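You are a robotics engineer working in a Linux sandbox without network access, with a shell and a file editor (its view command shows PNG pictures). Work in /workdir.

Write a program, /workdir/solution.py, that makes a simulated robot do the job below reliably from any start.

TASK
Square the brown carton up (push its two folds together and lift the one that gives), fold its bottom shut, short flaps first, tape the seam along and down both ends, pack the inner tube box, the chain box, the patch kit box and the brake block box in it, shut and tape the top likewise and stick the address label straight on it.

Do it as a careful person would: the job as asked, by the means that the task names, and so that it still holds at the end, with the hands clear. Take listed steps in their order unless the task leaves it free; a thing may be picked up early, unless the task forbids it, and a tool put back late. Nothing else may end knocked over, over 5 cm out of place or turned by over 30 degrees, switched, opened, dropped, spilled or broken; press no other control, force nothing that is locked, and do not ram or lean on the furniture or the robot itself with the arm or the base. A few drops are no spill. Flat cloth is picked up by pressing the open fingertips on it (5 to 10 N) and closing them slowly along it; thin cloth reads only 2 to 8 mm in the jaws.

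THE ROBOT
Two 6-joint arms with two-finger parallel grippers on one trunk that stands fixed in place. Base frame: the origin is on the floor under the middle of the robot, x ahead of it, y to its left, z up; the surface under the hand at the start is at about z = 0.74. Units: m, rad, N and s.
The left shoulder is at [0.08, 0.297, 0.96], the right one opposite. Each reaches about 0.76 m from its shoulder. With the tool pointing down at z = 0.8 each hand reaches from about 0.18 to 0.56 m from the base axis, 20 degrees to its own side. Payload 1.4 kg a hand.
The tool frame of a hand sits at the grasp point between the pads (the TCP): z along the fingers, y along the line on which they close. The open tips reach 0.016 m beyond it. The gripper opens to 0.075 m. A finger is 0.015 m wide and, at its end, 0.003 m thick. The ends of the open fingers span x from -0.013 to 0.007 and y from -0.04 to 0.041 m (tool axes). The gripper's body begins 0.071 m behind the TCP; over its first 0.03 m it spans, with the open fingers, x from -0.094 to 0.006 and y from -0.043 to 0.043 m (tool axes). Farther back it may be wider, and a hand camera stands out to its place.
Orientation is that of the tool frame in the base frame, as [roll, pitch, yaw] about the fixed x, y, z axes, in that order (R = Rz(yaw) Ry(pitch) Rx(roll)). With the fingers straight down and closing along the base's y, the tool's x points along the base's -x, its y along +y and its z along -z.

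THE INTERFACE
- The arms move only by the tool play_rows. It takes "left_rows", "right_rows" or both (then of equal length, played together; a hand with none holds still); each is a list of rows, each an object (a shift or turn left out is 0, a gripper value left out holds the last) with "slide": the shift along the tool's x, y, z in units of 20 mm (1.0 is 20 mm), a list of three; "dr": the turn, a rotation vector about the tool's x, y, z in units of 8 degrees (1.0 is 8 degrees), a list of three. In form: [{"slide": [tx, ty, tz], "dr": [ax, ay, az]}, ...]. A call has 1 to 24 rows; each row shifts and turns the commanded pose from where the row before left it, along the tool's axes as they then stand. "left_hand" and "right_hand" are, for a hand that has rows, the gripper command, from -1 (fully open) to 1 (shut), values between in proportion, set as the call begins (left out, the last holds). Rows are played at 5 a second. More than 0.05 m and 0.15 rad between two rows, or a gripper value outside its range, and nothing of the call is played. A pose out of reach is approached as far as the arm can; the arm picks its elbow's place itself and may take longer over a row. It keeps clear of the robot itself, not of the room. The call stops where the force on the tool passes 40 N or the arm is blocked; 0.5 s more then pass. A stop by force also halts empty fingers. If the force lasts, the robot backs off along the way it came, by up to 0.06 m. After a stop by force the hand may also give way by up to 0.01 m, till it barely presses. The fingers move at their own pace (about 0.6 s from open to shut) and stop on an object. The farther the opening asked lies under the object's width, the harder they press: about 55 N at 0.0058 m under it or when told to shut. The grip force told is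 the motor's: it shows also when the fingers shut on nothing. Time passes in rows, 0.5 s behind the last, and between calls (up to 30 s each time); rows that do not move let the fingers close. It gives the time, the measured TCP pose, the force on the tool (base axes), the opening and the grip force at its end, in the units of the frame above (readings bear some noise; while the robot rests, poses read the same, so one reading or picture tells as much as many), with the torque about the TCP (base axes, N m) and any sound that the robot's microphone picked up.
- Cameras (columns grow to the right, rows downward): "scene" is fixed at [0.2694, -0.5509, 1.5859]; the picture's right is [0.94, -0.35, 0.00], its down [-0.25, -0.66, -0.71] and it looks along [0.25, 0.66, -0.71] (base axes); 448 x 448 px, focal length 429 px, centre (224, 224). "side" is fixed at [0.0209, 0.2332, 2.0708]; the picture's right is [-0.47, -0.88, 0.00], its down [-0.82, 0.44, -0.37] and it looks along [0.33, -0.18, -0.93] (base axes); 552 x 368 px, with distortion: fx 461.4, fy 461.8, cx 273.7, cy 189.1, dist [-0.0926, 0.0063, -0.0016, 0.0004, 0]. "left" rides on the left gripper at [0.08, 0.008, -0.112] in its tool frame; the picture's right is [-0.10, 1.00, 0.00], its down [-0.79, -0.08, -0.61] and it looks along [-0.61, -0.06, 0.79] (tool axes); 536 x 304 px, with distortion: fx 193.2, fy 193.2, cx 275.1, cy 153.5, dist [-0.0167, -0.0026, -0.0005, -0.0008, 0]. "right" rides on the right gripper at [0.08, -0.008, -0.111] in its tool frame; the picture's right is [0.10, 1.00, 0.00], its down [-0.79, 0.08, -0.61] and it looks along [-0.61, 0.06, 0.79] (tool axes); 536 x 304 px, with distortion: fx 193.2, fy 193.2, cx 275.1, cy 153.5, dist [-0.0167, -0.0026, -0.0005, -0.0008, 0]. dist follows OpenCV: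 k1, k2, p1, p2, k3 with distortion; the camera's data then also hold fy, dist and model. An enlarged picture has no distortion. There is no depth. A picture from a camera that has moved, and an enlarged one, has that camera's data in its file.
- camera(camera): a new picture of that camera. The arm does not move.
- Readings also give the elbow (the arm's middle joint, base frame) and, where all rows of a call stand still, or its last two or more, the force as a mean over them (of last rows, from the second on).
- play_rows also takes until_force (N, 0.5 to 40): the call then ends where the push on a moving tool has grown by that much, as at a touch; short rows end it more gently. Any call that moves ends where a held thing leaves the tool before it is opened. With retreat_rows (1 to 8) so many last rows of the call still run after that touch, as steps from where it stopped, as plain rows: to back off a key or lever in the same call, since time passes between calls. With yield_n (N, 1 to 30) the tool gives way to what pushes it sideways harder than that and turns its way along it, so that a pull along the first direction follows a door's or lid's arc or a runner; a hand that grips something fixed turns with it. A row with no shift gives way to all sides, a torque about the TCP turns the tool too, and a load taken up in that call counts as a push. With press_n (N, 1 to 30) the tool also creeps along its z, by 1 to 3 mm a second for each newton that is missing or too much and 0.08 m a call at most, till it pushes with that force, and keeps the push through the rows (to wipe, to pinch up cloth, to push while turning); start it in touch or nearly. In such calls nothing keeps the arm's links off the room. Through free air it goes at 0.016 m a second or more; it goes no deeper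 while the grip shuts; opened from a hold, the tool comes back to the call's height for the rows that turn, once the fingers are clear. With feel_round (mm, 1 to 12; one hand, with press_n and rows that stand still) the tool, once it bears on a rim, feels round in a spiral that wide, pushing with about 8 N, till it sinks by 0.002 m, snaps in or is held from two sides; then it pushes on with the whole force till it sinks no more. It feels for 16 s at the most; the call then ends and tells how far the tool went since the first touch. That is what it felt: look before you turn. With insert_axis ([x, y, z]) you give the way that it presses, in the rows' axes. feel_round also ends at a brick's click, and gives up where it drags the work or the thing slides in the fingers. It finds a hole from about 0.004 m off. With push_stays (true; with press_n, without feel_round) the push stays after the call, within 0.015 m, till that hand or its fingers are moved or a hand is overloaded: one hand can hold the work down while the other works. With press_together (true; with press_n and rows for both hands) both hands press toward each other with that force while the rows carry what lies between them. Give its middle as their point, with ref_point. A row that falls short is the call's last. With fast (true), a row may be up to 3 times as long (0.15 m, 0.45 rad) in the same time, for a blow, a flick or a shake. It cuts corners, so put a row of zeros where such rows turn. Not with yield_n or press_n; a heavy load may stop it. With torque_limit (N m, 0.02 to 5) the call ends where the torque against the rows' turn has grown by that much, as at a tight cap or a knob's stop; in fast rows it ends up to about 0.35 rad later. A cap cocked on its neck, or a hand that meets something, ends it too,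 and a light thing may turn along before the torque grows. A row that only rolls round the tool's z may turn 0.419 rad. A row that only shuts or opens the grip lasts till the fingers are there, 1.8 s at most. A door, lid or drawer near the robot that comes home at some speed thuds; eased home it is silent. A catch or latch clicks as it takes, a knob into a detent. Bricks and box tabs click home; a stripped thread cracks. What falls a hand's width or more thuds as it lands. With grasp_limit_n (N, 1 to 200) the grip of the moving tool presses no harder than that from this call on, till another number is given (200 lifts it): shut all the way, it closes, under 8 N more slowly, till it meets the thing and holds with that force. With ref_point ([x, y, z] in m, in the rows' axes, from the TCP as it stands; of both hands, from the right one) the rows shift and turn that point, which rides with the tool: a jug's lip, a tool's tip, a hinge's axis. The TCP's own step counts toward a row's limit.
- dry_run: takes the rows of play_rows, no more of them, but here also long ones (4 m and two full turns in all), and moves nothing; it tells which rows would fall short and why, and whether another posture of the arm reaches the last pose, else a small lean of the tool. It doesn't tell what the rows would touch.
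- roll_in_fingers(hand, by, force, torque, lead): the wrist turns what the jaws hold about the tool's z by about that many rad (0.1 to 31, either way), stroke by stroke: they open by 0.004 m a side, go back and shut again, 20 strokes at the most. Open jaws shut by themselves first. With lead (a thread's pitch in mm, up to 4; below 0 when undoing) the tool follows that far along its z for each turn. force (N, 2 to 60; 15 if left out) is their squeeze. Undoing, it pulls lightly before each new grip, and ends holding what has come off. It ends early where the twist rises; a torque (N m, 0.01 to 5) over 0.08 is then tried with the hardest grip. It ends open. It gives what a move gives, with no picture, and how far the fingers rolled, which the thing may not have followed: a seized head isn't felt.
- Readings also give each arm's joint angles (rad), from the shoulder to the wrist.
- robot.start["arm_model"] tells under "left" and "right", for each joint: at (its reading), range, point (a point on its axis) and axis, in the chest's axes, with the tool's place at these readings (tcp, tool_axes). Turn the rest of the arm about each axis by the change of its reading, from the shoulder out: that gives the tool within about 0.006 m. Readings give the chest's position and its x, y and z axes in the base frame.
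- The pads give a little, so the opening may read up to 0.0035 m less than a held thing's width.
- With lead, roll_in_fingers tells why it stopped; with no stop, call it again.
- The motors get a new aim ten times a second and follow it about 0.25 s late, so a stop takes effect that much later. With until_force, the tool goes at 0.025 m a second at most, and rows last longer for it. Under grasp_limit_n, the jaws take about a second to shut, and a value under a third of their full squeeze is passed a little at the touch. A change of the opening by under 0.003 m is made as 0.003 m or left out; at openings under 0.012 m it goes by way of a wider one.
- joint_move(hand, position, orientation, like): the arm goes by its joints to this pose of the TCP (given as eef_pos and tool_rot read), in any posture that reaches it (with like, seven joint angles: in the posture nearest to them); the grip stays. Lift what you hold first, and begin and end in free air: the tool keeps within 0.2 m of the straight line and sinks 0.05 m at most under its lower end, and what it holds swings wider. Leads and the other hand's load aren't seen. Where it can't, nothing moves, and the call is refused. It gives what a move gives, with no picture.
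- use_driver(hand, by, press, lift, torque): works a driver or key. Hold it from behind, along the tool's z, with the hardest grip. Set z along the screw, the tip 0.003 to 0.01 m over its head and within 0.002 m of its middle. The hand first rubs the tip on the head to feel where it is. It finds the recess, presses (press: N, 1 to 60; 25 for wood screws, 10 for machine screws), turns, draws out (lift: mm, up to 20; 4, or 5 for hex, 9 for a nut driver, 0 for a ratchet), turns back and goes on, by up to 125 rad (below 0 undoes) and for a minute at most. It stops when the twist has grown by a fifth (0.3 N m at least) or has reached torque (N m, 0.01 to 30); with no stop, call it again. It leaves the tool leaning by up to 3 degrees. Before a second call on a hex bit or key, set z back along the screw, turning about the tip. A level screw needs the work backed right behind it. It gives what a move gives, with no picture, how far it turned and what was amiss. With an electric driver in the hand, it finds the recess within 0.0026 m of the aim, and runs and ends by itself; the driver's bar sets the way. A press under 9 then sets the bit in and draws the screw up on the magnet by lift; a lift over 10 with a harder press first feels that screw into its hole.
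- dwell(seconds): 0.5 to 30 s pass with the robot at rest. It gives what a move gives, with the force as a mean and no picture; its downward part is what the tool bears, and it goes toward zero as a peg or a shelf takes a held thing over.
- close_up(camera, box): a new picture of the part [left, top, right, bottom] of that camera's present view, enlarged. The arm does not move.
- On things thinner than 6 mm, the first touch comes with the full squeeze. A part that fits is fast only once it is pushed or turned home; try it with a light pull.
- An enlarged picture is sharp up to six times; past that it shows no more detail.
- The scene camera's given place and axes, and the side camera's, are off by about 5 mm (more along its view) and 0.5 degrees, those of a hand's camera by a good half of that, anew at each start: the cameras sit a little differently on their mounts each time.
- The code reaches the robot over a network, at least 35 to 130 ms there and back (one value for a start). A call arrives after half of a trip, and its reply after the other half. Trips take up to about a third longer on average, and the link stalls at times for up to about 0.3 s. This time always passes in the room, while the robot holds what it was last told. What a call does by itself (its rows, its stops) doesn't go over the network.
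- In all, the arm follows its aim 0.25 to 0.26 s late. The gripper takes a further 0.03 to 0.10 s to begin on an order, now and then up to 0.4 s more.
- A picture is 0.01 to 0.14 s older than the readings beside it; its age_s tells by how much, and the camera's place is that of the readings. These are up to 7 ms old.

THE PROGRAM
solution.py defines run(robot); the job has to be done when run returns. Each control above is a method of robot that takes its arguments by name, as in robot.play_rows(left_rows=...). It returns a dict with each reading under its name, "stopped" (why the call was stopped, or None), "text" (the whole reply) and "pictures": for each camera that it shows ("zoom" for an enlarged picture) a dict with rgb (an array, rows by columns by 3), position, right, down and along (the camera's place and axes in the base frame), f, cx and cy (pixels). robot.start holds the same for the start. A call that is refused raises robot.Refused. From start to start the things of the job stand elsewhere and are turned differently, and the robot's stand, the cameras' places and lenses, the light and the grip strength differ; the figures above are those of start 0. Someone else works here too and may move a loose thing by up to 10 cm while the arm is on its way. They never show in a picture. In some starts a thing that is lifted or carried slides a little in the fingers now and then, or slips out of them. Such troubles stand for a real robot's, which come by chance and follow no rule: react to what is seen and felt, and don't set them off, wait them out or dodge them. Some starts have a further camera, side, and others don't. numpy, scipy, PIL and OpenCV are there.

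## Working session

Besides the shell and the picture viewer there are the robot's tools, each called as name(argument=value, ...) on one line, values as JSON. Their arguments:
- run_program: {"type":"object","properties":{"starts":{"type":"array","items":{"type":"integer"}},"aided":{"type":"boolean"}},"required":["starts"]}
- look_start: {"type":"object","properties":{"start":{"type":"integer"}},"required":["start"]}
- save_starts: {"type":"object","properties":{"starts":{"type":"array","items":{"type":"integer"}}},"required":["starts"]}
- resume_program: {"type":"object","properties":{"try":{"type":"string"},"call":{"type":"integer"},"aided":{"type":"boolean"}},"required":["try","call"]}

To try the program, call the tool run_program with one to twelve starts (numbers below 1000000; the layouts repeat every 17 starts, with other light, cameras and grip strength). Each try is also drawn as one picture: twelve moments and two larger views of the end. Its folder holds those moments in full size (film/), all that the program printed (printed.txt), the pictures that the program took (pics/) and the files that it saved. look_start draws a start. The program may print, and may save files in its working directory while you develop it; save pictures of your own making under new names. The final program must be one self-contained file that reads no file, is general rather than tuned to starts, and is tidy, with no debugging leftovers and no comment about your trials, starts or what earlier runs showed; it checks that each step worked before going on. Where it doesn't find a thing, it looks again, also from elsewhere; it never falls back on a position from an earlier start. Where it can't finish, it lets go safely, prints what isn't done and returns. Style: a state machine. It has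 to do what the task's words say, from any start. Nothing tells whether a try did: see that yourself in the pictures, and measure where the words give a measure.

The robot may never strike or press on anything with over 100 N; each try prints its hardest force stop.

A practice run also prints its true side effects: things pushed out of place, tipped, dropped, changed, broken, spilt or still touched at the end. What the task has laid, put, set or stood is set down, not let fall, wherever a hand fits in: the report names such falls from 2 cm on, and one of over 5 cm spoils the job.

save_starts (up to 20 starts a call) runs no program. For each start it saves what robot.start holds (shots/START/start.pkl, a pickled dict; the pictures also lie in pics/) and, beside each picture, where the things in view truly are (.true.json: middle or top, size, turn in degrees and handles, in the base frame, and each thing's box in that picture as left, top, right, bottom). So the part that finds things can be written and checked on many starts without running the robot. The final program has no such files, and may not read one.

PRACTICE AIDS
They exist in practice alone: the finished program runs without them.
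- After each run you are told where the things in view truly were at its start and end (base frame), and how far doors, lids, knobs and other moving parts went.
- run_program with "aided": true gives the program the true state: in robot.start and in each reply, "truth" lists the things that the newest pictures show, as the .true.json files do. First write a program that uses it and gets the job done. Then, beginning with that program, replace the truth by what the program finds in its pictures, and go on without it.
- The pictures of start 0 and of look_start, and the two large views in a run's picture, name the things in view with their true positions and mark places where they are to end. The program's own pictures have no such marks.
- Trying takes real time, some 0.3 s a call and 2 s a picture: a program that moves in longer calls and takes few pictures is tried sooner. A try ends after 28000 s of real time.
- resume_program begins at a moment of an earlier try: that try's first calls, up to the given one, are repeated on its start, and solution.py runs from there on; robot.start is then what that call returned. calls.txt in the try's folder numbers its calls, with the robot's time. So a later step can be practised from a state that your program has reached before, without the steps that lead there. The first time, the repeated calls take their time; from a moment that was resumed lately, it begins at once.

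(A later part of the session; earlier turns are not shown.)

```bash
cd /workdir; cat src/00_head.py; cat src/60_steps.py | sed -n 1,420p
```

```text
"""Squares up, folds, tapes, packs and labels a carton with two soft-jointed arms.

The file has five layers: arm geometry, models of the things on the table, posture
planning and motion, vision, and the state machine that does the job.
"""
from collections import Counter, namedtuple
from contextlib import suppress
from copy import copy
from functools import lru_cache
from itertools import cycle, product

import cv2
import numpy as np
from scipy.ndimage import maximum_filter1d
from scipy.spatial.transform import Rotation

DEG = np.pi / 180
TABLE = 0.74
AHEAD, LEFT, UP = np.eye(3)
ZERO = np.zeros(3)
DOWN = np.diag([-1.0, 1.0, -1.0])


class Trouble(Exception):
    """A step did not work out; the state machine decides what to do next."""


class Slip(Trouble):
    """A held thing has slid in the fingers, or out of them."""


class Crowded(Trouble):
    """The robot has cut a move short to keep its arms apart."""


def vec(*parts):
    return np.array(parts, float)


def norm(v):
    return np.linalg.norm(v, axis=-1)


def unit(v):
    return v / norm(v)[..., None]


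def dot(a, b):
    return np.sum(a * b, axis=-1)


def rotation(vector):
    vector = np.asarray(vector, float)
    return Rotation.from_rotvec(vector.reshape(-1, 3)).as_matrix().reshape(vector.shape + (3,))


def rotation_vector(matrix):
    return Rotation.from_matrix(matrix).as_rotvec()


def angle_between(a, b):
    """The angle of the turn from one frame to another, in radians."""
    return norm(rotation_vector(a.T @ b))


def turn(axis, degrees):
    return rotation(np.asarray(degrees, float)[..., None] * DEG * axis)


def heading(degrees):
    return turn(UP, degrees) @ AHEAD


def bearing(v):
    return np.arctan2(v[1], v[0]) / DEG


def wrap(degrees, period=360):
    return (degrees + period / 2) % period - period / 2


def axes_from(z, x):
    """The right-handed frame with this z axis and an x axis as near to x as can be."""
    z = unit(z)
    x = unit(x - z * dot(z, x)[..., None])
    return np.stack(np.broadcast_arrays(x, np.cross(z, x), z), -1)


def grid(*ranges):
    """Every combination of the ranges, as one flat array for each."""
    return [part.ravel() for part in np.meshgrid(*ranges, indexing='ij')]


# ---------------------------------------------------------------- the job

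Held = namedtuple('Held', 'name hold home')
FOLD_RISES = (0, 0.0015, -0.001, 0.0025, -0.002)    # heights at which the right fold is tried, from its middle
CREEP = 0.02    # how far the flat carton goes to the left as it is opened
SQUARE = 68     # the corner angle from which the carton can be stood up
MISS = vec(0.007, -0.007, 2.5)  # by how much the carton may miss its place: ahead, to the left, in degrees
TRACKS = (0, 0.007, -0.007)     # how far beside the seam the roller is aimed, in turn, until the tape takes
TRIES = 12      # how often a state may come round without the job getting on


def grip_for(name):
    """How hard a thing is gripped, in N."""
    return 15 if name in SLOTS else 200


class Job:
    """The state machine. Each state is a method that does one step, checks it, and gives the next state."""

    def __init__(self, robot):
        self.hands = Hands(robot)
        self.left, self.right = self.hands.arms
        self.world = World()
        self.eyes = Eyes(self.hands, self.world)
        self.held = {}              # by arm
        self.gun_home = None        # where the gun lay before it was taken
        self.gun_ready = None       # where it was laid for taping
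        self.intended = []          # the pose that the carton is being carried to
        self.shifts = 0             # how often it has been shifted since it was last tipped
        self.rises = cycle(FOLD_RISES)
        self.seam = None            # the aim with which the left hand holds the long flaps down
        self.track = 0              # how far beside the seam the roller is aimed
        self.passes = Counter()     # how often each end has been gone over with the gun
        self.first = None           # the long flap that is to be folded first
        self.pinching = {}          # by arm, the side of the long flap that is between its jaws
        self.taped = set()
        self.unpacked = list(SLOTS)
        self.label_spot = None      # where on the lid the label was laid
        self.labelled = False
        self.doubts = []            # what has been left although it was not seen to be right

    def run(self):
        state, visits = self.survey, Counter()
        while state:
            key = state, len(self.taped), len(self.unpacked)
            visits[key] += 1
            state = self.attempt(state if visits[key] <= TRIES else self.finish)

    def attempt(self, state):
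        try:
            return state()
        except Trouble as trouble:
            print(f'{state.__name__}: {trouble}')
            return self.retrieve_gun if self.seam and isinstance(trouble, Slip) else self.take_stock

    def survey(self):
        self.eyes.survey()
        return self.lay_gun_ready

    def take_stock(self):
        """After trouble: let go, look at everything anew, and tell from that which step is due."""
        world, eyes = self.world, self.eyes
        if not eyes.surveyed:
            return self.survey
        self.seam = None
        self.let_go(self.hands.arms, keep='label')
        pictures = eyes.look_round(world.carton.centre, world.everything() + sprung_back(world.carton).blocks(), 2)
        eyes.seek('carton', [world.carton, *self.intended, sprung_back(world.carton)], pictures)
        self.intended = []
        for name in [name for name in ('gun', *SLOTS) if name in world.things]:
            if world.carton.holds(eyes.seek(name, [world.things[name]], pictures, TUMBLED).centre) and name in SLOTS:
                self.note_packed(name)
        if TOP not in self.taped and not self.gun_is_ready():
            return self.lay_gun_ready
        return self.step_due()

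    def step_due(self):
        carton, end = self.world.carton, self.end_in_work()
        if not carton.upper_end():
            return self.stand_up if carton.corner > SQUARE else self.square_up if carton.corner > 12 else self.open_up
        if carton.upper_end() != end:
            return self.lay_on_side
        if self.held:
            within_reach = laying_plan(self.world, self.hands.arms, carton, self.held[self.left].hold)[1] < TIGHT
            return self.lay_label if within_reach else self.draw_carton
        if end not in self.taped and carton.is_shut():
            return self.check_tape
        if carton.is_askew() or not self.workable(carton):
            return self.true_up if carton.is_loose() else self.stand_up
        if end == TOP and self.unpacked:
            return self.pack
        if end not in self.taped:
            folded = min(carton.flaps[side, end] for side in SHORT_SIDES) > 78
            return self.fold_again if folded else self.fold_short_flaps
        return self.return_gun if self.gun_home else self.press_label if self.label_spot else self.take_label

    def finish(self):
        try:
            self.let_go(self.hands.arms)
        except Trouble as trouble:
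            print(f'letting go: {trouble}')
        undone = [f'shutting and taping the {name}'
                  for end, name in ((BOTTOM, 'bottom'), (TOP, 'top')) if end not in self.taped]
        undone += [f'packing the {name}' for name in self.unpacked]
        undone += ['putting the tape gun back'] * bool(self.gun_home) + ['sticking the label on'] * (not self.labelled)
        print('Not done: ' + ', '.join(undone + self.doubts) if undone + self.doubts else 'Done.')

    # ---- what the states share

    def end_in_work(self):
        return TOP if BOTTOM in self.taped else BOTTOM

    def limit(self):
        """The cost from which work waits until the carton stands better; a tight fit will do if shifting is no help."""
        return TIGHT if self.shifts < 2 else UNFIT

    def work_on(self, carton):
        return work_left(self.world, self.hands.arms, carton, self.unpacked * (carton.upper_end() == TOP),
                         TOP in self.taped)

    def workable(self, carton, limit=None):
        return strain(self.work_on(carton)) < (limit or self.limit())

    def approach(self, name, plan, opening, parts=alone):
        """Bring hands to the first of their planned aims; give them all, fitted to a last look at the thing.

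        If that look shows the thing, or its parts that are to be gripped, somewhere else, the aims are planned anew.
        """
        thing = self.world.things[name]
        for _ in range(4):
            paths = plan(thing)
            for arm, path in paths.items():
                self.hands.travel(arm, path[0], self.world.everything(), opening)
            self.hands.settle(*paths)
            before, thing = thing, self.eyes.find(name)
            if max(map(apart, parts(before), parts(thing))) < 0.012:
                return [[carried(aim, before, thing) for aim in path] for path in paths.values()]
        raise Trouble(f'the {name} does not stay where it was seen')

    def stand_back(self, *arms):
        """Take hands up and out of the way; one that the other bars goes after it."""
        for arm in arms[:-1]:
            with suppress(Trouble):
                self.hands.travel(arm, arm.raised(), self.world.everything())
        for arm in arms[::-1]:
            self.hands.travel(arm, arm.raised(), self.world.everything())

    def note_held(self, arm, name, hold, home):
        self.held[arm] = Held(name, hold, home)
        arm.load(hold, *load_of(name, home))

    def note_gripped(self, arm, name, at):
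        thing = self.world.things.pop(name)
        self.note_held(arm, name, carried(arm.measured(at), thing, ORIGIN), thing)

    def note_laid(self, arm, pose):
        self.world.things[self.held.pop(arm).name] = pose
        arm.unload()

    def check_hold(self, arm):
        """The hold that a hand now has on its thing, which may have slid in the fingers."""
        name, hold, home = self.held[arm]
        arm.unload()
        self.note_held(arm, name, self.eyes.find_held(arm, name, hold, home), home)
        return self.held[arm].hold

    def release(self, arm, way, goal, play):
        """Take the held thing along a way and down onto its goal, open the jaws by some play, and come back."""
        hands = self.hands
        for aim in way:
            hands.move({arm: aim}, step=0.015)
            hands.settle(arm)
        depth = hands.feel_ahead(arm, -UP, 1.2 * FEEL_FROM, FEEL_FROM / 5)
        self.note_laid(arm, goal)
        hands.move({arm: shifted(way[-1], -depth * UP, -1.5 * UP)}, step=0.005)
        hands.grip(arm, min(OPEN, hands.width(arm) + play))
        hands.move({arm: way[::-1]}, step=0.015)

    def put_down(self, arm, goal, height=0.07):
        """Lay the held thing on the table, coming down from this height."""
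        hands, world, (name, hold, _) = self.hands, self.world, self.held[arm]
        hands.travel(arm, shifted(placed(hold, goal), height * UP), world.everything())
        aim = placed(self.check_hold(arm), goal)
        way = [shifted(aim, above * UP) for above in (height, FEEL_FROM)]
        self.release(arm, best_of([(way, way_cost(arm, way, world.all_but()))], f'put the {name} down'), goal, 0.024)
        hands.move({arm: shifted(aim, 0.08 * UP)})
        return self.eyes.find(name)

    def way_back(self, arm):
        """The aims that take a hand out of the open carton, or ease it back from something that it is close to."""
        here, carton = arm.measured(TIP), self.world.things.get('carton')
        if carton and self.unpacked and carton.holds(here.point):
            return [aim for aim in way_in(arm, here, carton.floor())[::-1] if aim.point[2] >= here.point[2]]
        if carton and clearance(*arm.spheres(arm.true_joints(arm.read)), self.world.everything()) < 0.015:
            away = 0.015 * unit(here.point - carton.centre) + 0.01 * UP
            return [here, shifted(here, away - 0.035 * here.axes[:, 2] * (arm not in self.held))]
        return [arm.aim]

    def let_go(self, arms, keep=None):
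        """Draw hands off whatever they touch, lay down what they hold, and raise them."""
        hands, world = self.hands, self.world
        for arm, (name, hold, home) in list(self.held.items()):
            if name != 'label' and hands.grip(arm, 0, grip_for(name)) < 0.012:
                fallen = pose_held(arm, hold, home)
                self.note_laid(arm, home._replace(centre=vec(*fallen.centre[:2], home.centre[2]),
                                                  axes=turn(UP, bearing(fallen.axes[:, 0]))))
        for arm in arms:
            if arm not in self.held and hands.bites(arm):
                hands.grip(arm, min(OPEN, hands.width(arm) + 0.018))
        with suppress(Trouble):     # together, lest what is squeezed between the hands springs away
            hands.move({arm: arm.aim if arm in self.pinching else self.way_back(arm) for arm in arms}, step=0.01)
        for arm in [arm for arm in arms if arm in self.pinching]:
            with suppress(Trouble):
                self.ease_off(arm)
        with suppress(Trouble):     # a hand that holds something may bar the other one
            self.stand_back(*[arm for arm in arms if arm not in self.held])
        for arm, (name, hold, home) in list(self.held.items()):
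            if name != 'label':
                self.put_down(arm, free_place(world, arm, name, hold, home))
            elif name != keep:
                hands.travel(arm, label_aim(home, hold, *LABEL_DOWN[0]), world.everything())
                self.release(arm, [label_aim(home, hold, *place) for place in LABEL_DOWN[:-1]], home, 0.008)
        self.stand_back(*arms)
        hands.caution = 0.0

    # ---- the gun

    def take_gun(self, holds, costs):
        """Grip the gun by the best of some holds, given what each costs in the work that follows."""
        def plan(gun):
            aim = placed(best_of(zip(holds, costs + gun_costs(self.world, self.right, gun, holds)),
                                 'take the gun'), gun)
            return {self.right: [shifted(aim, 0.07 * UP), aim]}

        way, = self.approach('gun', plan, GUN_JAWS)
        self.hands.move({self.right: way}, step=0.015)
        self.hands.settle(self.right)
        if not 0.017 < self.hands.grip(self.right, 0) < 0.027:
            raise Trouble('the jaws missed the handle of the gun')
        self.gun_home = self.gun_home or self.world.things['gun']
        self.note_gripped(self.right, 'gun', ZERO)

    def move_gun(self, goal):
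        """Lift the gun a little and lay it down nearby; tell how far from its goal it comes to lie."""
        self.take_gun(GUN_HOLDS, np.arange(len(GUN_HOLDS)) / 4 + gun_costs(self.world, self.right, goal, GUN_HOLDS))
        self.hands.move({self.right: shifted(self.right.aim, 0.03 * UP)}, step=0.012)
        return apart(self.put_down(self.right, goal, 0.03), goal)

    def gun_is_ready(self):
        return self.gun_ready and apart(self.world.things['gun'], self.gun_ready) < 0.03

    def lay_gun_ready(self):
        if self.move_gun(gun_aside(self.world, self.right, self.world.things['gun'])) > 0.04:
            raise Trouble('the gun does not lie where it was laid')
        self.gun_ready = self.world.things['gun']
        return self.tape if self.seam else self.step_due()

    def retrieve_gun(self):
        """Get the gun ready to be gripped anew, while the left hand goes on holding the seam."""
        self.hands.move({self.left: self.seam}, step=0.008)
        self.let_go([self.right])
        gun = self.world.things['gun']
        self.eyes.seek('gun', [gun], self.eyes.look_round(gun.centre, self.world.everything(), 2), TUMBLED)
        return self.tape if self.gun_is_ready() else self.lay_gun_ready

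    def return_gun(self):
        if self.move_gun(self.gun_home) > 0.03:
            raise Trouble('the gun is not back in its place')
        self.gun_home = None
        return self.take_label

    # ---- squaring up

    def slide_flat(self):
        """If need be, slide the flat carton to where both hands get at its folds; tell whether it fell short."""
        world, arms, carton = self.world, self.hands.arms, self.world.carton
        options = []
        for ahead, left, part in zip(*grid(np.arange(-0.12, 0.13, 0.03), np.arange(-0.18, 0.1, 0.03), (0, 0.5, 1))):
            pose = carton.changed(carton.centre + vec(ahead, left, 0),
                                  turn(UP, part * (90 - bearing(carton.along()))) @ carton.axes)
            way = apart(pose, carton)
            options.append((pose, 400 * (pose.centre[0] - WORK_SPOT[0]) ** 2 + 10 * way + 2 * (way > 0.003)))

        def rate(pose):
            cost, ajar = fold_spot(world, arms, opened(pose, 2), CREEP)[1], opened(slid_along(pose, CREEP), 28)
            return pose, cost + (cost < UNFIT and squaring_plan(world, arms, ajar)[1] / 2)

        goal = best_of([search(options, rate, 3, len(options))], 'reach the folds')
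        if apart(goal, carton) <= 0.003:
            return False

        def plan(lying):
            flat, rise = opened(lying, 2), WIDTH * np.sin(lying.corner * DEG)
            drags = {arm: drag_plan(arm, flat.centre + 0.13 * arm.side * flat.along() + 0.005 * UP, flat,
                                    opened(goal, 2), world.clutter(), 5, rise * (0.75 - arm.side / 4)) for arm in arms}
            return {arm: best_of([drags[arm]], 'slide the carton') for arm in arms}

        self.hands.move(dict(zip(arms, self.approach('carton', plan, 0))), step=0.012)
        return apart(self.eyes.find('carton', goal), goal) > 0.005

    def squeeze_folds(self):
        """Feel for the two folds, push them together and lift the right one; tell whether the carton opened."""
        hands, world, left, right = self.hands, self.world, self.left, self.right
        spot, backs, heights = None, dict.fromkeys(hands.arms, 0.012), dict.fromkeys(hands.arms, 0)

        def plan(flat):
            nonlocal spot
            spot = best_of([fold_spot(world, hands.arms, flat)], 'reach the folds')
            return {arm: [fold_aim(arm, flat, spot, 2, 0, backs[arm], 0.03)] for arm in hands.arms}

        def on_fold(arm, corner, squeeze, back=0.0, above=0.0):
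            aim = fold_aim(arm, carton, spot, corner, squeeze, backs[arm] + back, heights[arm] + above)
            return aim._replace(force=aim.force - 3 * UP * (arm is left and not above))

        def on_folds(*moments):
            return {arm: [on_fold(arm, *moment) for moment in moments] for arm in hands.arms}

        self.approach('carton', plan, 0)
        carton = world.carton
        heights = hands.feel_table({arm: on_fold(arm, 0, 0) for arm in hands.arms})
        heights[right] += next(self.rises)
        hands.move({left: on_fold(left, 2, 0), right: on_fold(right, 2, 0, -0.008, 0.001)}, step=0.005)
        hands.settle(right, within=0.001)
        backs[right] -= 0.008 + hands.feel_ahead(right, carton.along(), 0.04, 0.002)
        if backs[right] < -0.032:
            raise Trouble('the fingertips did not meet the folds')
        hands.move({right: on_fold(right, 2, 0, 0.002)})
        hands.settle(right, within=0.0007, tries=4)
        hands.move(on_folds((2, 0, -0.001), (2, 3), (2, 19)), step=0.006)
        hands.move(on_folds((14, 19)), step=0.004)
        pushed = slid_along(carton, backs[left])
        if self.eyes.find('carton', opened(pushed, 14), tilted(opened(pushed, 2), 5), opened(pushed, 2)).corner < 7:
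            hands.move(on_folds((2, 19), (2, 0, 0.01, 0.012), (2, 0, 0.012, 0.03)), step=0.008)
            self.eyes.find('carton', opened(pushed, 2))
            return False
        hands.move(on_folds(*[(angle, max(3, 190 / angle)) for angle in np.linspace(14, 90, 9)]), step=0.008)
        hands.move(on_folds(*[(angle, 1) for angle in range(80, 20, -10)], (27, 0, 0.03, 0.004)), step=0.012)
        return self.eyes.find('carton', opened(pushed, 27)).corner > 12

    def open_up(self):
        """Open the flat carton at its folds, which have to be met to a millimetre or two."""
        for _ in range(3):
            if not self.slide_flat():
                break
        if not any(self.squeeze_folds() for _ in range(2)):
            raise Trouble('neither fold gives')
        return self.square_up

    def square_up(self):
        """Take the opened carton well past square, for it springs back by some fifty degrees."""
        hands, world, left, right, square = self.hands, self.world, self.left, self.right, None

        def plan(carton):
            nonlocal square
            ways, square = best_of([squaring_plan(world, hands.arms, carton)], 'reach the folds')
            return ways

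        if squaring_plan(world, hands.arms, world.carton)[1] >= 4 * TIGHT:
            self.slide_flat()
            return self.step_due()
        stopping, pushing = self.approach('carton', plan, 0)
        hands.grip(right, ASTRIDE)
        self.intended = [square]
        hands.move({left: stopping[:10], right: pushing[:10]}, step=0.008)
        hands.move({left: stopping[10:]}, step=0.015)
        hands.move({right: pushing[10:13]}, step=0.008)
        hands.move({right: pushing[13:]}, step=0.006)
        if self.eyes.find('carton', square, opened(square, 50)).corner < SQUARE:
            raise Trouble('the carton does not stay square')
        return self.stand_up

    # ---- turning the carton

    def carry(self, goal, tip=0):
        """Squeeze the carton between the fingertips, tip it about its long axis, and set it down at a goal."""
        hands, world = self.hands, self.world

        def plan(carton):
            return {arm: best_of([squeeze_plan(world, arm, tipping(carton, goal, tip))], 'turn the carton')
                    for arm in hands.arms}

        paths = dict(zip(hands.arms, self.approach('carton', plan, 0)))
        if world.carton.corner < SQUARE:
            raise Trouble('the carton has not stayed square')
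        self.intended = [tipping(world.carton, goal, tip)[-1].resting()]
        self.shifts = 0 if tip else self.shifts + 1
        hands.move({arm: path[:3] for arm, path in paths.items()}, step=0.005)
        hands.move({arm: path[3:-3] for arm, path in paths.items()}, step=0.01)
        hands.move({arm: path[-3:] for arm, path in paths.items()}, step=0.006)
        return self.eyes.find('carton', *self.intended, world.carton.toward(goal, 1))

    def places(self, carton):
        """Poses on the table that have room for this carton, each with a cost for lying far from the best."""
        course = WORK_COURSE + carton.course() - carton.squared().course()
        poses = [carton.at(WORK_SPOT + 0.02 * vec(ahead, left), course + more)
                 for ahead, left, more in product(range(-4, 5), range(-3, 4), (-8, -5, -2.5, 0))]
        return [(pose, 40 * norm(pose.centre[:2] - WORK_SPOT) + 0.15 * abs(pose.course() - course))
                for pose in poses if self.world.has_room_for(pose, 0.02)]

    def work_place(self, carton, cost_of_getting, detour=np.inf):
        """The best of the places to which this carton can be got and where the next work can be done on it.

        At the cost of a detour, one will do from which it has to be shifted on.
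        """
        def working(pose):
            misses = (pose.at(pose.centre[:2] + way * MISS[:2], pose.course() + way * MISS[2]) for way in (1, -1))
            return strain(self.work_on(pose)) or 1.3 * (not all(self.workable(missed, TIGHT) for missed in misses))

        def rate(pose):
            getting = strain([lambda: cost_of_getting(pose)])
            return pose, getting + (getting < UNFIT and min(working(pose), detour))

        return best_of([search(self.places(carton), rate, 0, 60)], 'work on the carton')

    def lay_on_side(self):
        """Tip the standing carton onto a wall, where it can then be stood on its other end."""
        world, arms, carton = self.world, self.hands.arms, self.world.carton

        def rate(option):
            pose, tip = option
```

```bash
cd /workdir; cat src/60_steps.py | sed -n 420,840p
```

```text
            pose, tip = option
            return option, (carrying_cost(world, arms, carton, pose, tip)
                            + carrying_cost(world, arms, pose, pose.tipped(tip), tip))

        options = [((pose, tip), cost) for tip in (90, -90) for pose, cost in self.places(carton.tipped(tip))]
        if self.carry(*best_of([search(options, rate, 6)], 'turn the carton')).upper_end():
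            raise Trouble('the carton did not lie down')
        return self.stand_up

    def stand_up(self):
        """Stand the carton with the right end up, at a place where the next work can be done on it."""
        world, arms, carton = self.world, self.hands.arms, self.world.carton
        tip = tip_for(carton, self.end_in_work())
        goal = self.work_place(carton.tipped(tip), lambda pose: carrying_cost(world, arms, carton, pose, tip),
                               3 if tip else np.inf)
        if self.carry(goal, tip).upper_end() != self.end_in_work():
            raise Trouble('the carton does not stand as it should')
        return self.step_due()

    def true_up(self):
        """Take the standing tube by its short flaps, and draw it square and to a place where it can be shut."""
        hands, world, arms = self.hands, self.world, self.hands.arms
        goal = self.work_place(world.carton.squared(), lambda pose: truing_plan(world, arms, world.carton, pose)[1])

        def plan(carton):
            return best_of([truing_plan(world, arms, carton, goal)], 'square the carton')

        paths = dict(zip(arms, self.approach('carton', plan, 0.034, lambda carton: carton.upper_flaps(SHORT_SIDES))))
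        hands.move({arm: path[:2] for arm, path in paths.items()}, step=0.012)
        if min(hands.grip(arm, 0) for arm in paths) < 0.0012:
            raise Trouble('the jaws missed a flap')
        self.intended = [goal]
        self.shifts += 1
        hands.move({arm: path[2:-1] for arm, path in paths.items()}, step=0.008)
        hands.move({}, grip=dict.fromkeys(paths, 0.025), rest=3)
        hands.move({arm: path[-1] for arm, path in paths.items()})
        self.eyes.find('carton', goal)
        return self.step_due()

    # ---- shutting an end

    def fold_short_flaps(self):
        """Fold both short flaps in at once, then let the left jaws hold both down."""
        hands, world, left, right = self.hands, self.world, self.left, self.right
        side, end = world.carton.left_side(), world.carton.upper_end()

        def plan(carton):
            if not self.workable(carton, UNFIT):
                raise Trouble('the carton cannot be shut where it stands')
            self.first = min(LONG_SIDES, key=lambda first: shutting_cost(world, left, right, carton, first))
            spanning = swept(left, span_plan(world, left, carton.squared(), self.first)[0][-1:], OPEN)
            return {left: best_of([short_flap_plan(world, left, carton, side)], 'fold a flap'),
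                    right: best_of([short_flap_plan(world, right, carton, 2 - side, spanning)], 'fold a flap')}

        left_way, right_way = self.approach('carton', plan, 0)
        hands.move({left: left_way[:4], right: right_way[:4]}, step=0.008)
        if self.eyes.find('carton', world.carton.bent(SHORT_SIDES, world.carton.flaps[side, end] + 18)).is_askew():
            hands.move({left: left_way[2::-1], right: right_way[2::-1]}, step=0.008)
            raise Trouble('the carton has gone askew')
        hands.move({left: left_way[4:], right: right_way[4:]}, step=0.008)
        hands.move({left: left_way[-3:3:-1]})
        carton = self.eyes.confirm(world.carton.squared().bent([side], 60).bent([2 - side], 102), 0.035)
        span = best_of([span_plan(world, left, carton, self.first)], 'hold the short flaps')
        hands.travel(left, span[0], world.everything(), OPEN)
        hands.settle(left)
        hands.move({left: span}, step=0.008)
        hands.draw_off(right, 0.03 * UP - 0.07 * right.aim.axes[:, 2])
        carton = self.eyes.confirm(carton.bent(SHORT_SIDES, 95))
        if min(carton.flaps[k, end] for k in SHORT_SIDES) < 80:
            raise Trouble('a short flap sprang up')
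        return self.fold_long_flaps

    def pinch(self, arm, side, bend):
        """Take a long flap between the jaws; give the aims that bend it."""
        def plan(carton):
            return {arm: best_of([bend(self.world, arm, carton, side, others)], 'bend a flap')}

        others = self.hands.spheres_of_other(arm)
        way, = self.approach('carton', plan, 0.034, lambda carton: carton.upper_flaps([side]))
        self.hands.move({arm: way[:2]}, step=0.012)
        if self.hands.grip(arm, 0) < 0.0012:
            raise Trouble('the jaws missed a flap')
        self.pinching[arm] = side
        return way[2:]

    def ease_off(self, arm):
        """Go back with a pinched flap to where it rests, and only then draw the jaws off it."""
        carton, side = self.world.carton, self.pinching.pop(arm)
        angle = np.arcsin(abs(arm.aim.axes[2, 1])) / DEG
        bent, resting = (carton.flap(side, carton.upper_end(), part * angle) for part in (1, SET))
        self.hands.move({arm: carried(arm.aim, bent, resting)}, step=0.008)
        self.hands.grip(arm, 0.025)
        self.hands.draw_off(arm, 0.05 * resting.axes[:, 2])

    def fold_long_flaps(self):
        """Bend the long flaps in; the right jaws bend the first over the held short ones, and keep hold of it."""
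        hands, world, left, right = self.hands, self.world, self.left, self.right
        first, second = self.first, 4 - self.first
        way = self.pinch(right, first, first_bend_plan)
        hands.move({right: way[:-2]}, step=0.008)
        if left.aim.force.any():
            hands.draw_off(left, 0.1 * UP + 0.01 * world.carton.wall(second).axes[:, 0])
        hands.move({right: way[-1]}, step=0.008)
        self.eyes.find('carton', world.carton.bent([first], FIRST_BEND).bent(SHORT_SIDES, 88))
        way = self.pinch(left, second, second_bend_plan)
        hands.move({left: way[:-2]}, step=0.008)
        self.ease_off(left)
        self.eyes.find('carton', world.carton.bent([second], 30))
        return self.hold_seam

    def fold_again(self):
        """Go on from long flaps that have been let go of."""
        carton = self.world.carton
        if carton.is_shut(47):
            return self.hold_seam
        self.first = min(LONG_SIDES, key=lambda first: long_flaps_cost(self.world, *self.hands.arms, carton, first))
        return self.fold_long_flaps

    def hold_seam(self):
        """Press both long flaps down with the left jaws, which take the first one over from the right."""
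        hands, world, left, right = self.hands, self.world, self.left, self.right
        carton = world.carton
        taping = swept(with_gun(right, TAPING_HOLDS[3]), [roller_aim(TAPING_HOLDS[3], carton.lid(), *TAPE_OVER[-1])])
        way, openings = best_of([seam_plan(world, left, carton, hands.spheres_of_other(left), taping)], 'hold the seam')
        hands.travel(left, way[0], world.everything(), openings[0])
        hands.settle(left)
        for i, (aim, opening) in enumerate(zip(way[1:], openings[1:])):
            if i == 4 and self.pinching.pop(right, None):
                hands.grip(right, 0.022)
                hands.move({right: slip_off_plan(world, right, carton, right.aim)[0]}, step=0.01)
            hands.move({left: aim}, step=0.008, grip={left: opening})
        shortfall = (left.measured(left.aim.at).point - left.aim.point)[2]
        if shortfall > 0.01 or not self.eyes.find('carton', carton.bent(range(4), 90)).is_shut():
            raise Trouble('the long flaps did not go down')
        self.seam = left.aim
        return self.tape

    def rolling(self, *places):
        """The aims that put the gun's roller at places on the carton."""
        lid = self.world.carton.lid()
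        lid = lid._replace(centre=lid.centre + self.track * lid.axes[:, 1])
        return [roller_aim(self.held[self.right].hold, lid, *place) for place in places]

    def roll(self, places, shift=ZERO):
        """Take the roller through places, shifted in the lid's frame; give where in that frame it has come to."""
        lid, right = self.world.carton.lid(), self.right
        self.hands.move({right: [shifted(aim, lid.axes @ shift, aim.force)
                                 for aim in self.rolling(*places)]}, step=0.007)
        return (right.measured(right.aim.at).point - lid.centre) @ lid.axes

    def taping_slope(self):
        return best_of([taping_plan(self.world, *self.hands.arms, self.world.carton.lid(),
                                    [self.held[self.right].hold])],
                       'tape the seam')[1]

    def start_tape(self, track):
        """Roll up the right end wall and along half of the seam; tell by the sound whether the tape took."""
        hands, self.track = self.hands, track
        hands.move({self.right: self.rolling(TAPE_BEFORE)}, step=0.012)
        hands.settle(self.right)
        hands.listen()
        wall = self.roll(TAPE_UP)[0]
        if abs(wall + WALL_RUN) > 0.015:
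            raise Trouble('the roller did not meet the end wall')
        if 'rip' not in hands.listen():
            return False
        if not any(self.roll([place])[0] > wall + 0.016 for place in TAPE_CLIMB) or self.roll(TAPE_OVER)[0] < -0.04:
            raise Trouble('the roller did not get over the edge')
        sounds = hands.listen()
        if 'rip' in sounds and 'snap' not in sounds:
            return True
        self.roll(TAPE_BACK)
        return False

    def tape(self):
        """Take the gun and start the tape, while the left hand holds the seam."""
        hands, world, left, right = self.hands, self.world, self.left, self.right
        costs = vec(*[taping_plan(world, left, right, world.carton.lid(), [hold])[1] for hold in TAPING_HOLDS])
        askew = np.minimum(maximum_filter1d(costs, 3), TIGHT)   # a hold may come out like the one next to it
        self.take_gun(TAPING_HOLDS, costs + 0.1 * askew)
        gripped = self.held[right]
        hands.move({right: shifted(right.aim, 0.08 * UP)}, step=0.015)
        self.approach('carton', lambda carton: {right: self.rolling(TAPE_BEFORE)}, None)
        if slip_between(gripped.hold, self.check_hold(right)) > SLIP:
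            raise Slip('the gun has slid in the fingers')
        self.note_held(right, *gripped)     # while nothing has slid, this is truer than what the picture tells
        self.taping_slope()
        if not any(map(self.start_tape, np.roll(TRACKS, -self.passes[world.carton.upper_end()]))):
            raise Trouble('the tape does not take')
        return self.tape_far_end

    def tape_far_end(self):
        """Roll on along the seam and down the left end wall of the braced carton, and tear the tape off."""
        hands, world, left, right = self.hands, self.world, self.left, self.right
        carton, slope, self.seam = world.carton, self.taping_slope(), None
        hands.move({left: shifted(left.aim, ZERO)}, step=0.012)
        hands.draw_off(left, 0.03 * UP + 0.05 * carton.along(), 0.012)
        if not self.eyes.confirm(carton).is_shut():
            raise Trouble('the carton did not stay shut')
        self.stand_back(left)
        felt = np.clip(self.roll(tape_along(slope))[2] - ROLLER_RADIUS, -0.01, 0.008) * UP
        (over, brace), = self.approach('carton', lambda carton: {left: best_of([brace_plan(
            world, left, carton.lid(), swept(right, self.rolling(*tape_braced(slope))))], 'brace the carton')}, 0)

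        def roll(places, shift=felt):
            """Roll with the carton braced; less hard if the robot finds its arms too close."""
            for part in (1, 0.7, 0.5, 0.3):
                with suppress(Crowded):
                    if not left.aim.force.any():
                        hands.move({left: [shifted(brace, ZERO), shifted(brace, ZERO, part * brace.force)]}, step=0.006)
                    return self.roll(places, shift)
            raise Trouble('the arms have no room beside each other')

        hands.listen()
        roll(tape_to_edge(slope)[1:])
        if 'rip' not in hands.listen():
            roll(tape_to_edge(slope), felt - 0.005 * UP)
        roll(tape_round(slope)[:1])
        if all(roll(tape_round(slope, beyond)[1:])[2] > felt[2] for beyond in (0.008, 0.016, 0.026)):
            raise Trouble('the roller did not get over the edge')
        if roll(tape_down(slope))[2] > felt[2] - 0.03:
            raise Trouble('the roller did not get down the end wall')
        self.passes[carton.upper_end()] += 1
        hands.move({left: [shifted(brace, ZERO), over]}, step=0.01)
        self.stand_back(left)
        hands.move({right: self.rolling(*TAPE_OFF)}, step=0.015)
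        self.put_down(right, self.held[right].home)
        return self.check_tape

    def check_tape(self):
        """See that the tape runs along the seam and down both end walls; else go over it again."""
        world, eyes = self.world, self.eyes
        self.stand_back(*self.hands.arms)
        carton = eyes.find('carton')
        shows = eyes.tape_shows()
        if shows[TAPE_FACES[:, 2] > 0].mean() < 0.15:
            world.things['carton'] = sprung_back(carton)
            eyes.find('carton')
            return self.step_due()
        if not shows.all():
            if self.passes[carton.upper_end()] < len(TRACKS):
                return self.hold_seam if self.workable(carton) else self.stand_up
            self.doubts.append('taping a seam without a gap')
        self.taped.add(carton.upper_end())
        world.things['carton'] = carton.bent(range(4), 90).changed(corner=90)
        return self.return_gun if TOP in self.taped else self.lay_on_side

    # ---- packing

    def note_packed(self, name):
        del self.world.things[name]
        self.unpacked.remove(name)

    def take_box(self, name):
        """Grip a box and lift it; give the arm, and the place on the table that the box goes to, if any."""
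        hands, world, half = self.hands, self.world, self.world.things[name].half
        arm = place = None

        def plan(box):
            nonlocal arm, place
            arm, hold, place = best_of([pack_plan(world, hands.arms, name)], f'pack the {name}')
            self.stand_back(hands.other(arm))
            return {arm: [shifted(placed(hold, box), 0.05 * UP), placed(hold, box)]}

        way, = self.approach(name, plan, jaws_for(world.things[name]))
        hands.move({arm: way}, step=0.012)
        hands.settle(arm)
        lying, on_edge = np.abs(hands.grip(arm, 0, grip_for(name)) + 0.001 - 2 * half[1:]) < 0.005
        if on_edge:
            world.roll_over(name)
            raise Trouble(f'the {name} has rolled over')
        if not lying:
            raise Trouble(f'the jaws missed the {name}')
        self.note_gripped(arm, name, TIP)
        hands.move({arm: shifted(arm.aim, 0.05 * UP)}, step=0.015)
        return arm, place

    def fetch_box(self):
        """Draw the next box out from where the jaws cannot get at it."""
        hands, name = self.hands, self.unpacked[0]
        arm = goal = None

        def plan(box):
            nonlocal arm, goal
            arm, way, goal = best_of([fetch_plan(self.world, hands.arms, arm, name) for arm in hands.arms],
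                                     f'fetch the {name}')
            self.stand_back(hands.other(arm))
            return {arm: way}

        way, = self.approach(name, plan, 0)
        hands.move({arm: way}, step=0.008)
        if apart(self.world.things[name], self.eyes.find(name, goal)) < 0.015:
            raise Trouble(f'the {name} did not come along')
        self.eyes.confirm(self.world.carton)
        return self.pack

    def pack(self):
        """Lay the next box in the carton, or else where the hand that packs it can get at it."""
        world, name = self.world, self.unpacked[0]
        inside = slot_costs(world, packer_of(self.hands.arms, name), world.carton, name).min()
        if inside >= self.limit():
            return self.stand_up
        if pack_plan(world, self.hands.arms, name)[1] >= inside + TIGHT:
            return self.fetch_box
        arm, place = self.take_box(name)
        if place:
            self.put_down(arm, place)
            return self.pack

        def slot():
            way_round = turn(UP, 180 * (self.held[arm].hold.axes[0, 0] * arm.side < 0))
            return moved(world.slots[name]._replace(axes=way_round), ORIGIN, world.carton.floor())

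        def plan(carton):
            hold = self.held[arm].hold
            way = way_in(arm, placed(hold, slot()), carton.floor())
            return {arm: best_of([(way, slot_costs(world, arm, carton, name, stack([hold]), 0.004)[0])],
                                 f'pack the {name}')}

        self.approach('carton', plan, None)
        self.check_hold(arm)
        self.release(arm, plan(world.carton)[arm][:-1], slot(), 0.011)
        if not self.eyes.find('carton').holds(self.eyes.find(name).centre):
            raise Trouble(f'the {name} is not in the carton')
        self.note_packed(name)
        self.stand_back(arm)
        return self.pack if self.unpacked else self.step_due()

    # ---- the label

    def take_label(self):
        """Pinch the end of the label that stands out of the feeder, and draw the label off."""
        hands, world, left, hold = self.hands, self.world, self.left, None

        def plan(label):
            nonlocal hold
            hold, way = best_of([peeling_plan(world, hands.arms, world.carton)], 'take the label')
            return {left: way}

        def pinched(aim):
            hands.move({left: aim}, grip={left: 0.014}, rest=2)
            with suppress(Trouble):     # the first touch on so thin a thing may trip the force stop
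                hands.grip(left, 0)
            return hands.grip(left, 0) < 0.001

        self.stand_back(self.right)
        if not self.workable(self.eyes.find('carton')):
            return self.stand_up
        way, = self.approach('label', plan, 0.025)
        hands.move({left: way[:2]}, step=0.008)
        hands.settle(left)
        if not any(pinched(shifted(way[1], -back * world.things['label'].axes[:, 0])) for back in (0, 0.004, 0.008)):
            raise Trouble('the jaws caught the lip of the feeder')
        self.note_held(left, 'label', hold, world.things.pop('label'))
        hands.move({left: way[2]}, step=0.006)
        home = self.held[left].home
        if self.eyes.sight('label', [home], self.eyes.glance(home.centre, 0.12), ZERO).trusted():
            self.note_laid(left, home)
            raise Trouble('the label stayed in the feeder')
        return self.lay_label

    def draw_carton(self):
        """With the label in the left hand, draw the carton by its lid to where the label can be laid."""
        hands, world, hold = self.hands, self.world, self.held[self.left].hold
        poses = [world.carton.at(vec(x, y), world.carton.course()) for x, y in
                 zip(*grid(np.arange(0.28, 0.52, 0.03), np.arange(-0.24, 0.1, 0.04)))]
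        goal = best_of([(pose, laying_plan(world, hands.arms, pose, hold)[1] + UNFIT * (not world.has_room_for(pose)))
                        for pose in poses], 'lay the label')
        way, = self.approach('carton', lambda carton: {self.right: best_of(
            [drag_plan(self.right, carton.lid().centre, carton, goal, world.clutter(), 10)], 'draw the carton')}, 0)
        hands.move({self.right: way}, step=0.008)
        self.eyes.find('carton', goal)
        self.stand_back(self.right)
        return self.lay_label

    def lay_label(self):
        """Lay the label on the lid, hanging end first, and let go of it while the other hand holds that end down."""
        hands, world, left, right = self.hands, self.world, self.left, self.right
        way, = self.approach('carton', lambda carton: {left: best_of(
            [laying_plan(world, hands.arms, carton, self.held[left].hold)], 'lay the label')}, None)
        hands.move({left: way[:1]})
        hands.settle(left)
        hands.move({left: way[1:5]}, step=0.005)
        left.unload()
        dab = best_of([dab_plan(world, right, label_place(world.carton), 0.035, hands.spheres_of_other(right))],
                      'press the label')
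        hands.travel(right, dab[0], world.everything(), 0)
        hands.settle(right)
        hands.move({right: dab[1:3]}, step=0.006)
        hands.move({left: way[5]}, grip={left: 0.008}, rest=2)
        del self.held[left]
        self.label_spot = moved(label_place(world.carton), world.carton.lid(), ORIGIN)
        hands.move({left: way[6]}, step=0.006)
        hands.move({left: way[7]})
        hands.move({right: dab[3:]}, step=0.01)
        return self.press_label

    def press_label(self):
        """Press the label on from end to end, and see that it lies straight."""
        hands, world, right = self.hands, self.world, self.right

        def label():
            return moved(self.label_spot, ORIGIN, world.carton.lid())

        def plan(carton):
            return {right: best_of([dab_plan(world, right, label(), along)], 'press the label')}

        self.stand_back(self.left)
        for along in (0.038, 0, -0.038):
            way, = self.approach('carton', plan, 0)
            hands.move({right: way}, step=0.008)
        seen = self.eyes.find('label', label())
        del world.things['label']
        self.labelled = abs(wrap(bearing(seen.axes[:, 0]) - world.carton.course(), 180)) < 8
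        return self.finish


def run(robot):
    Job(robot).run()
```

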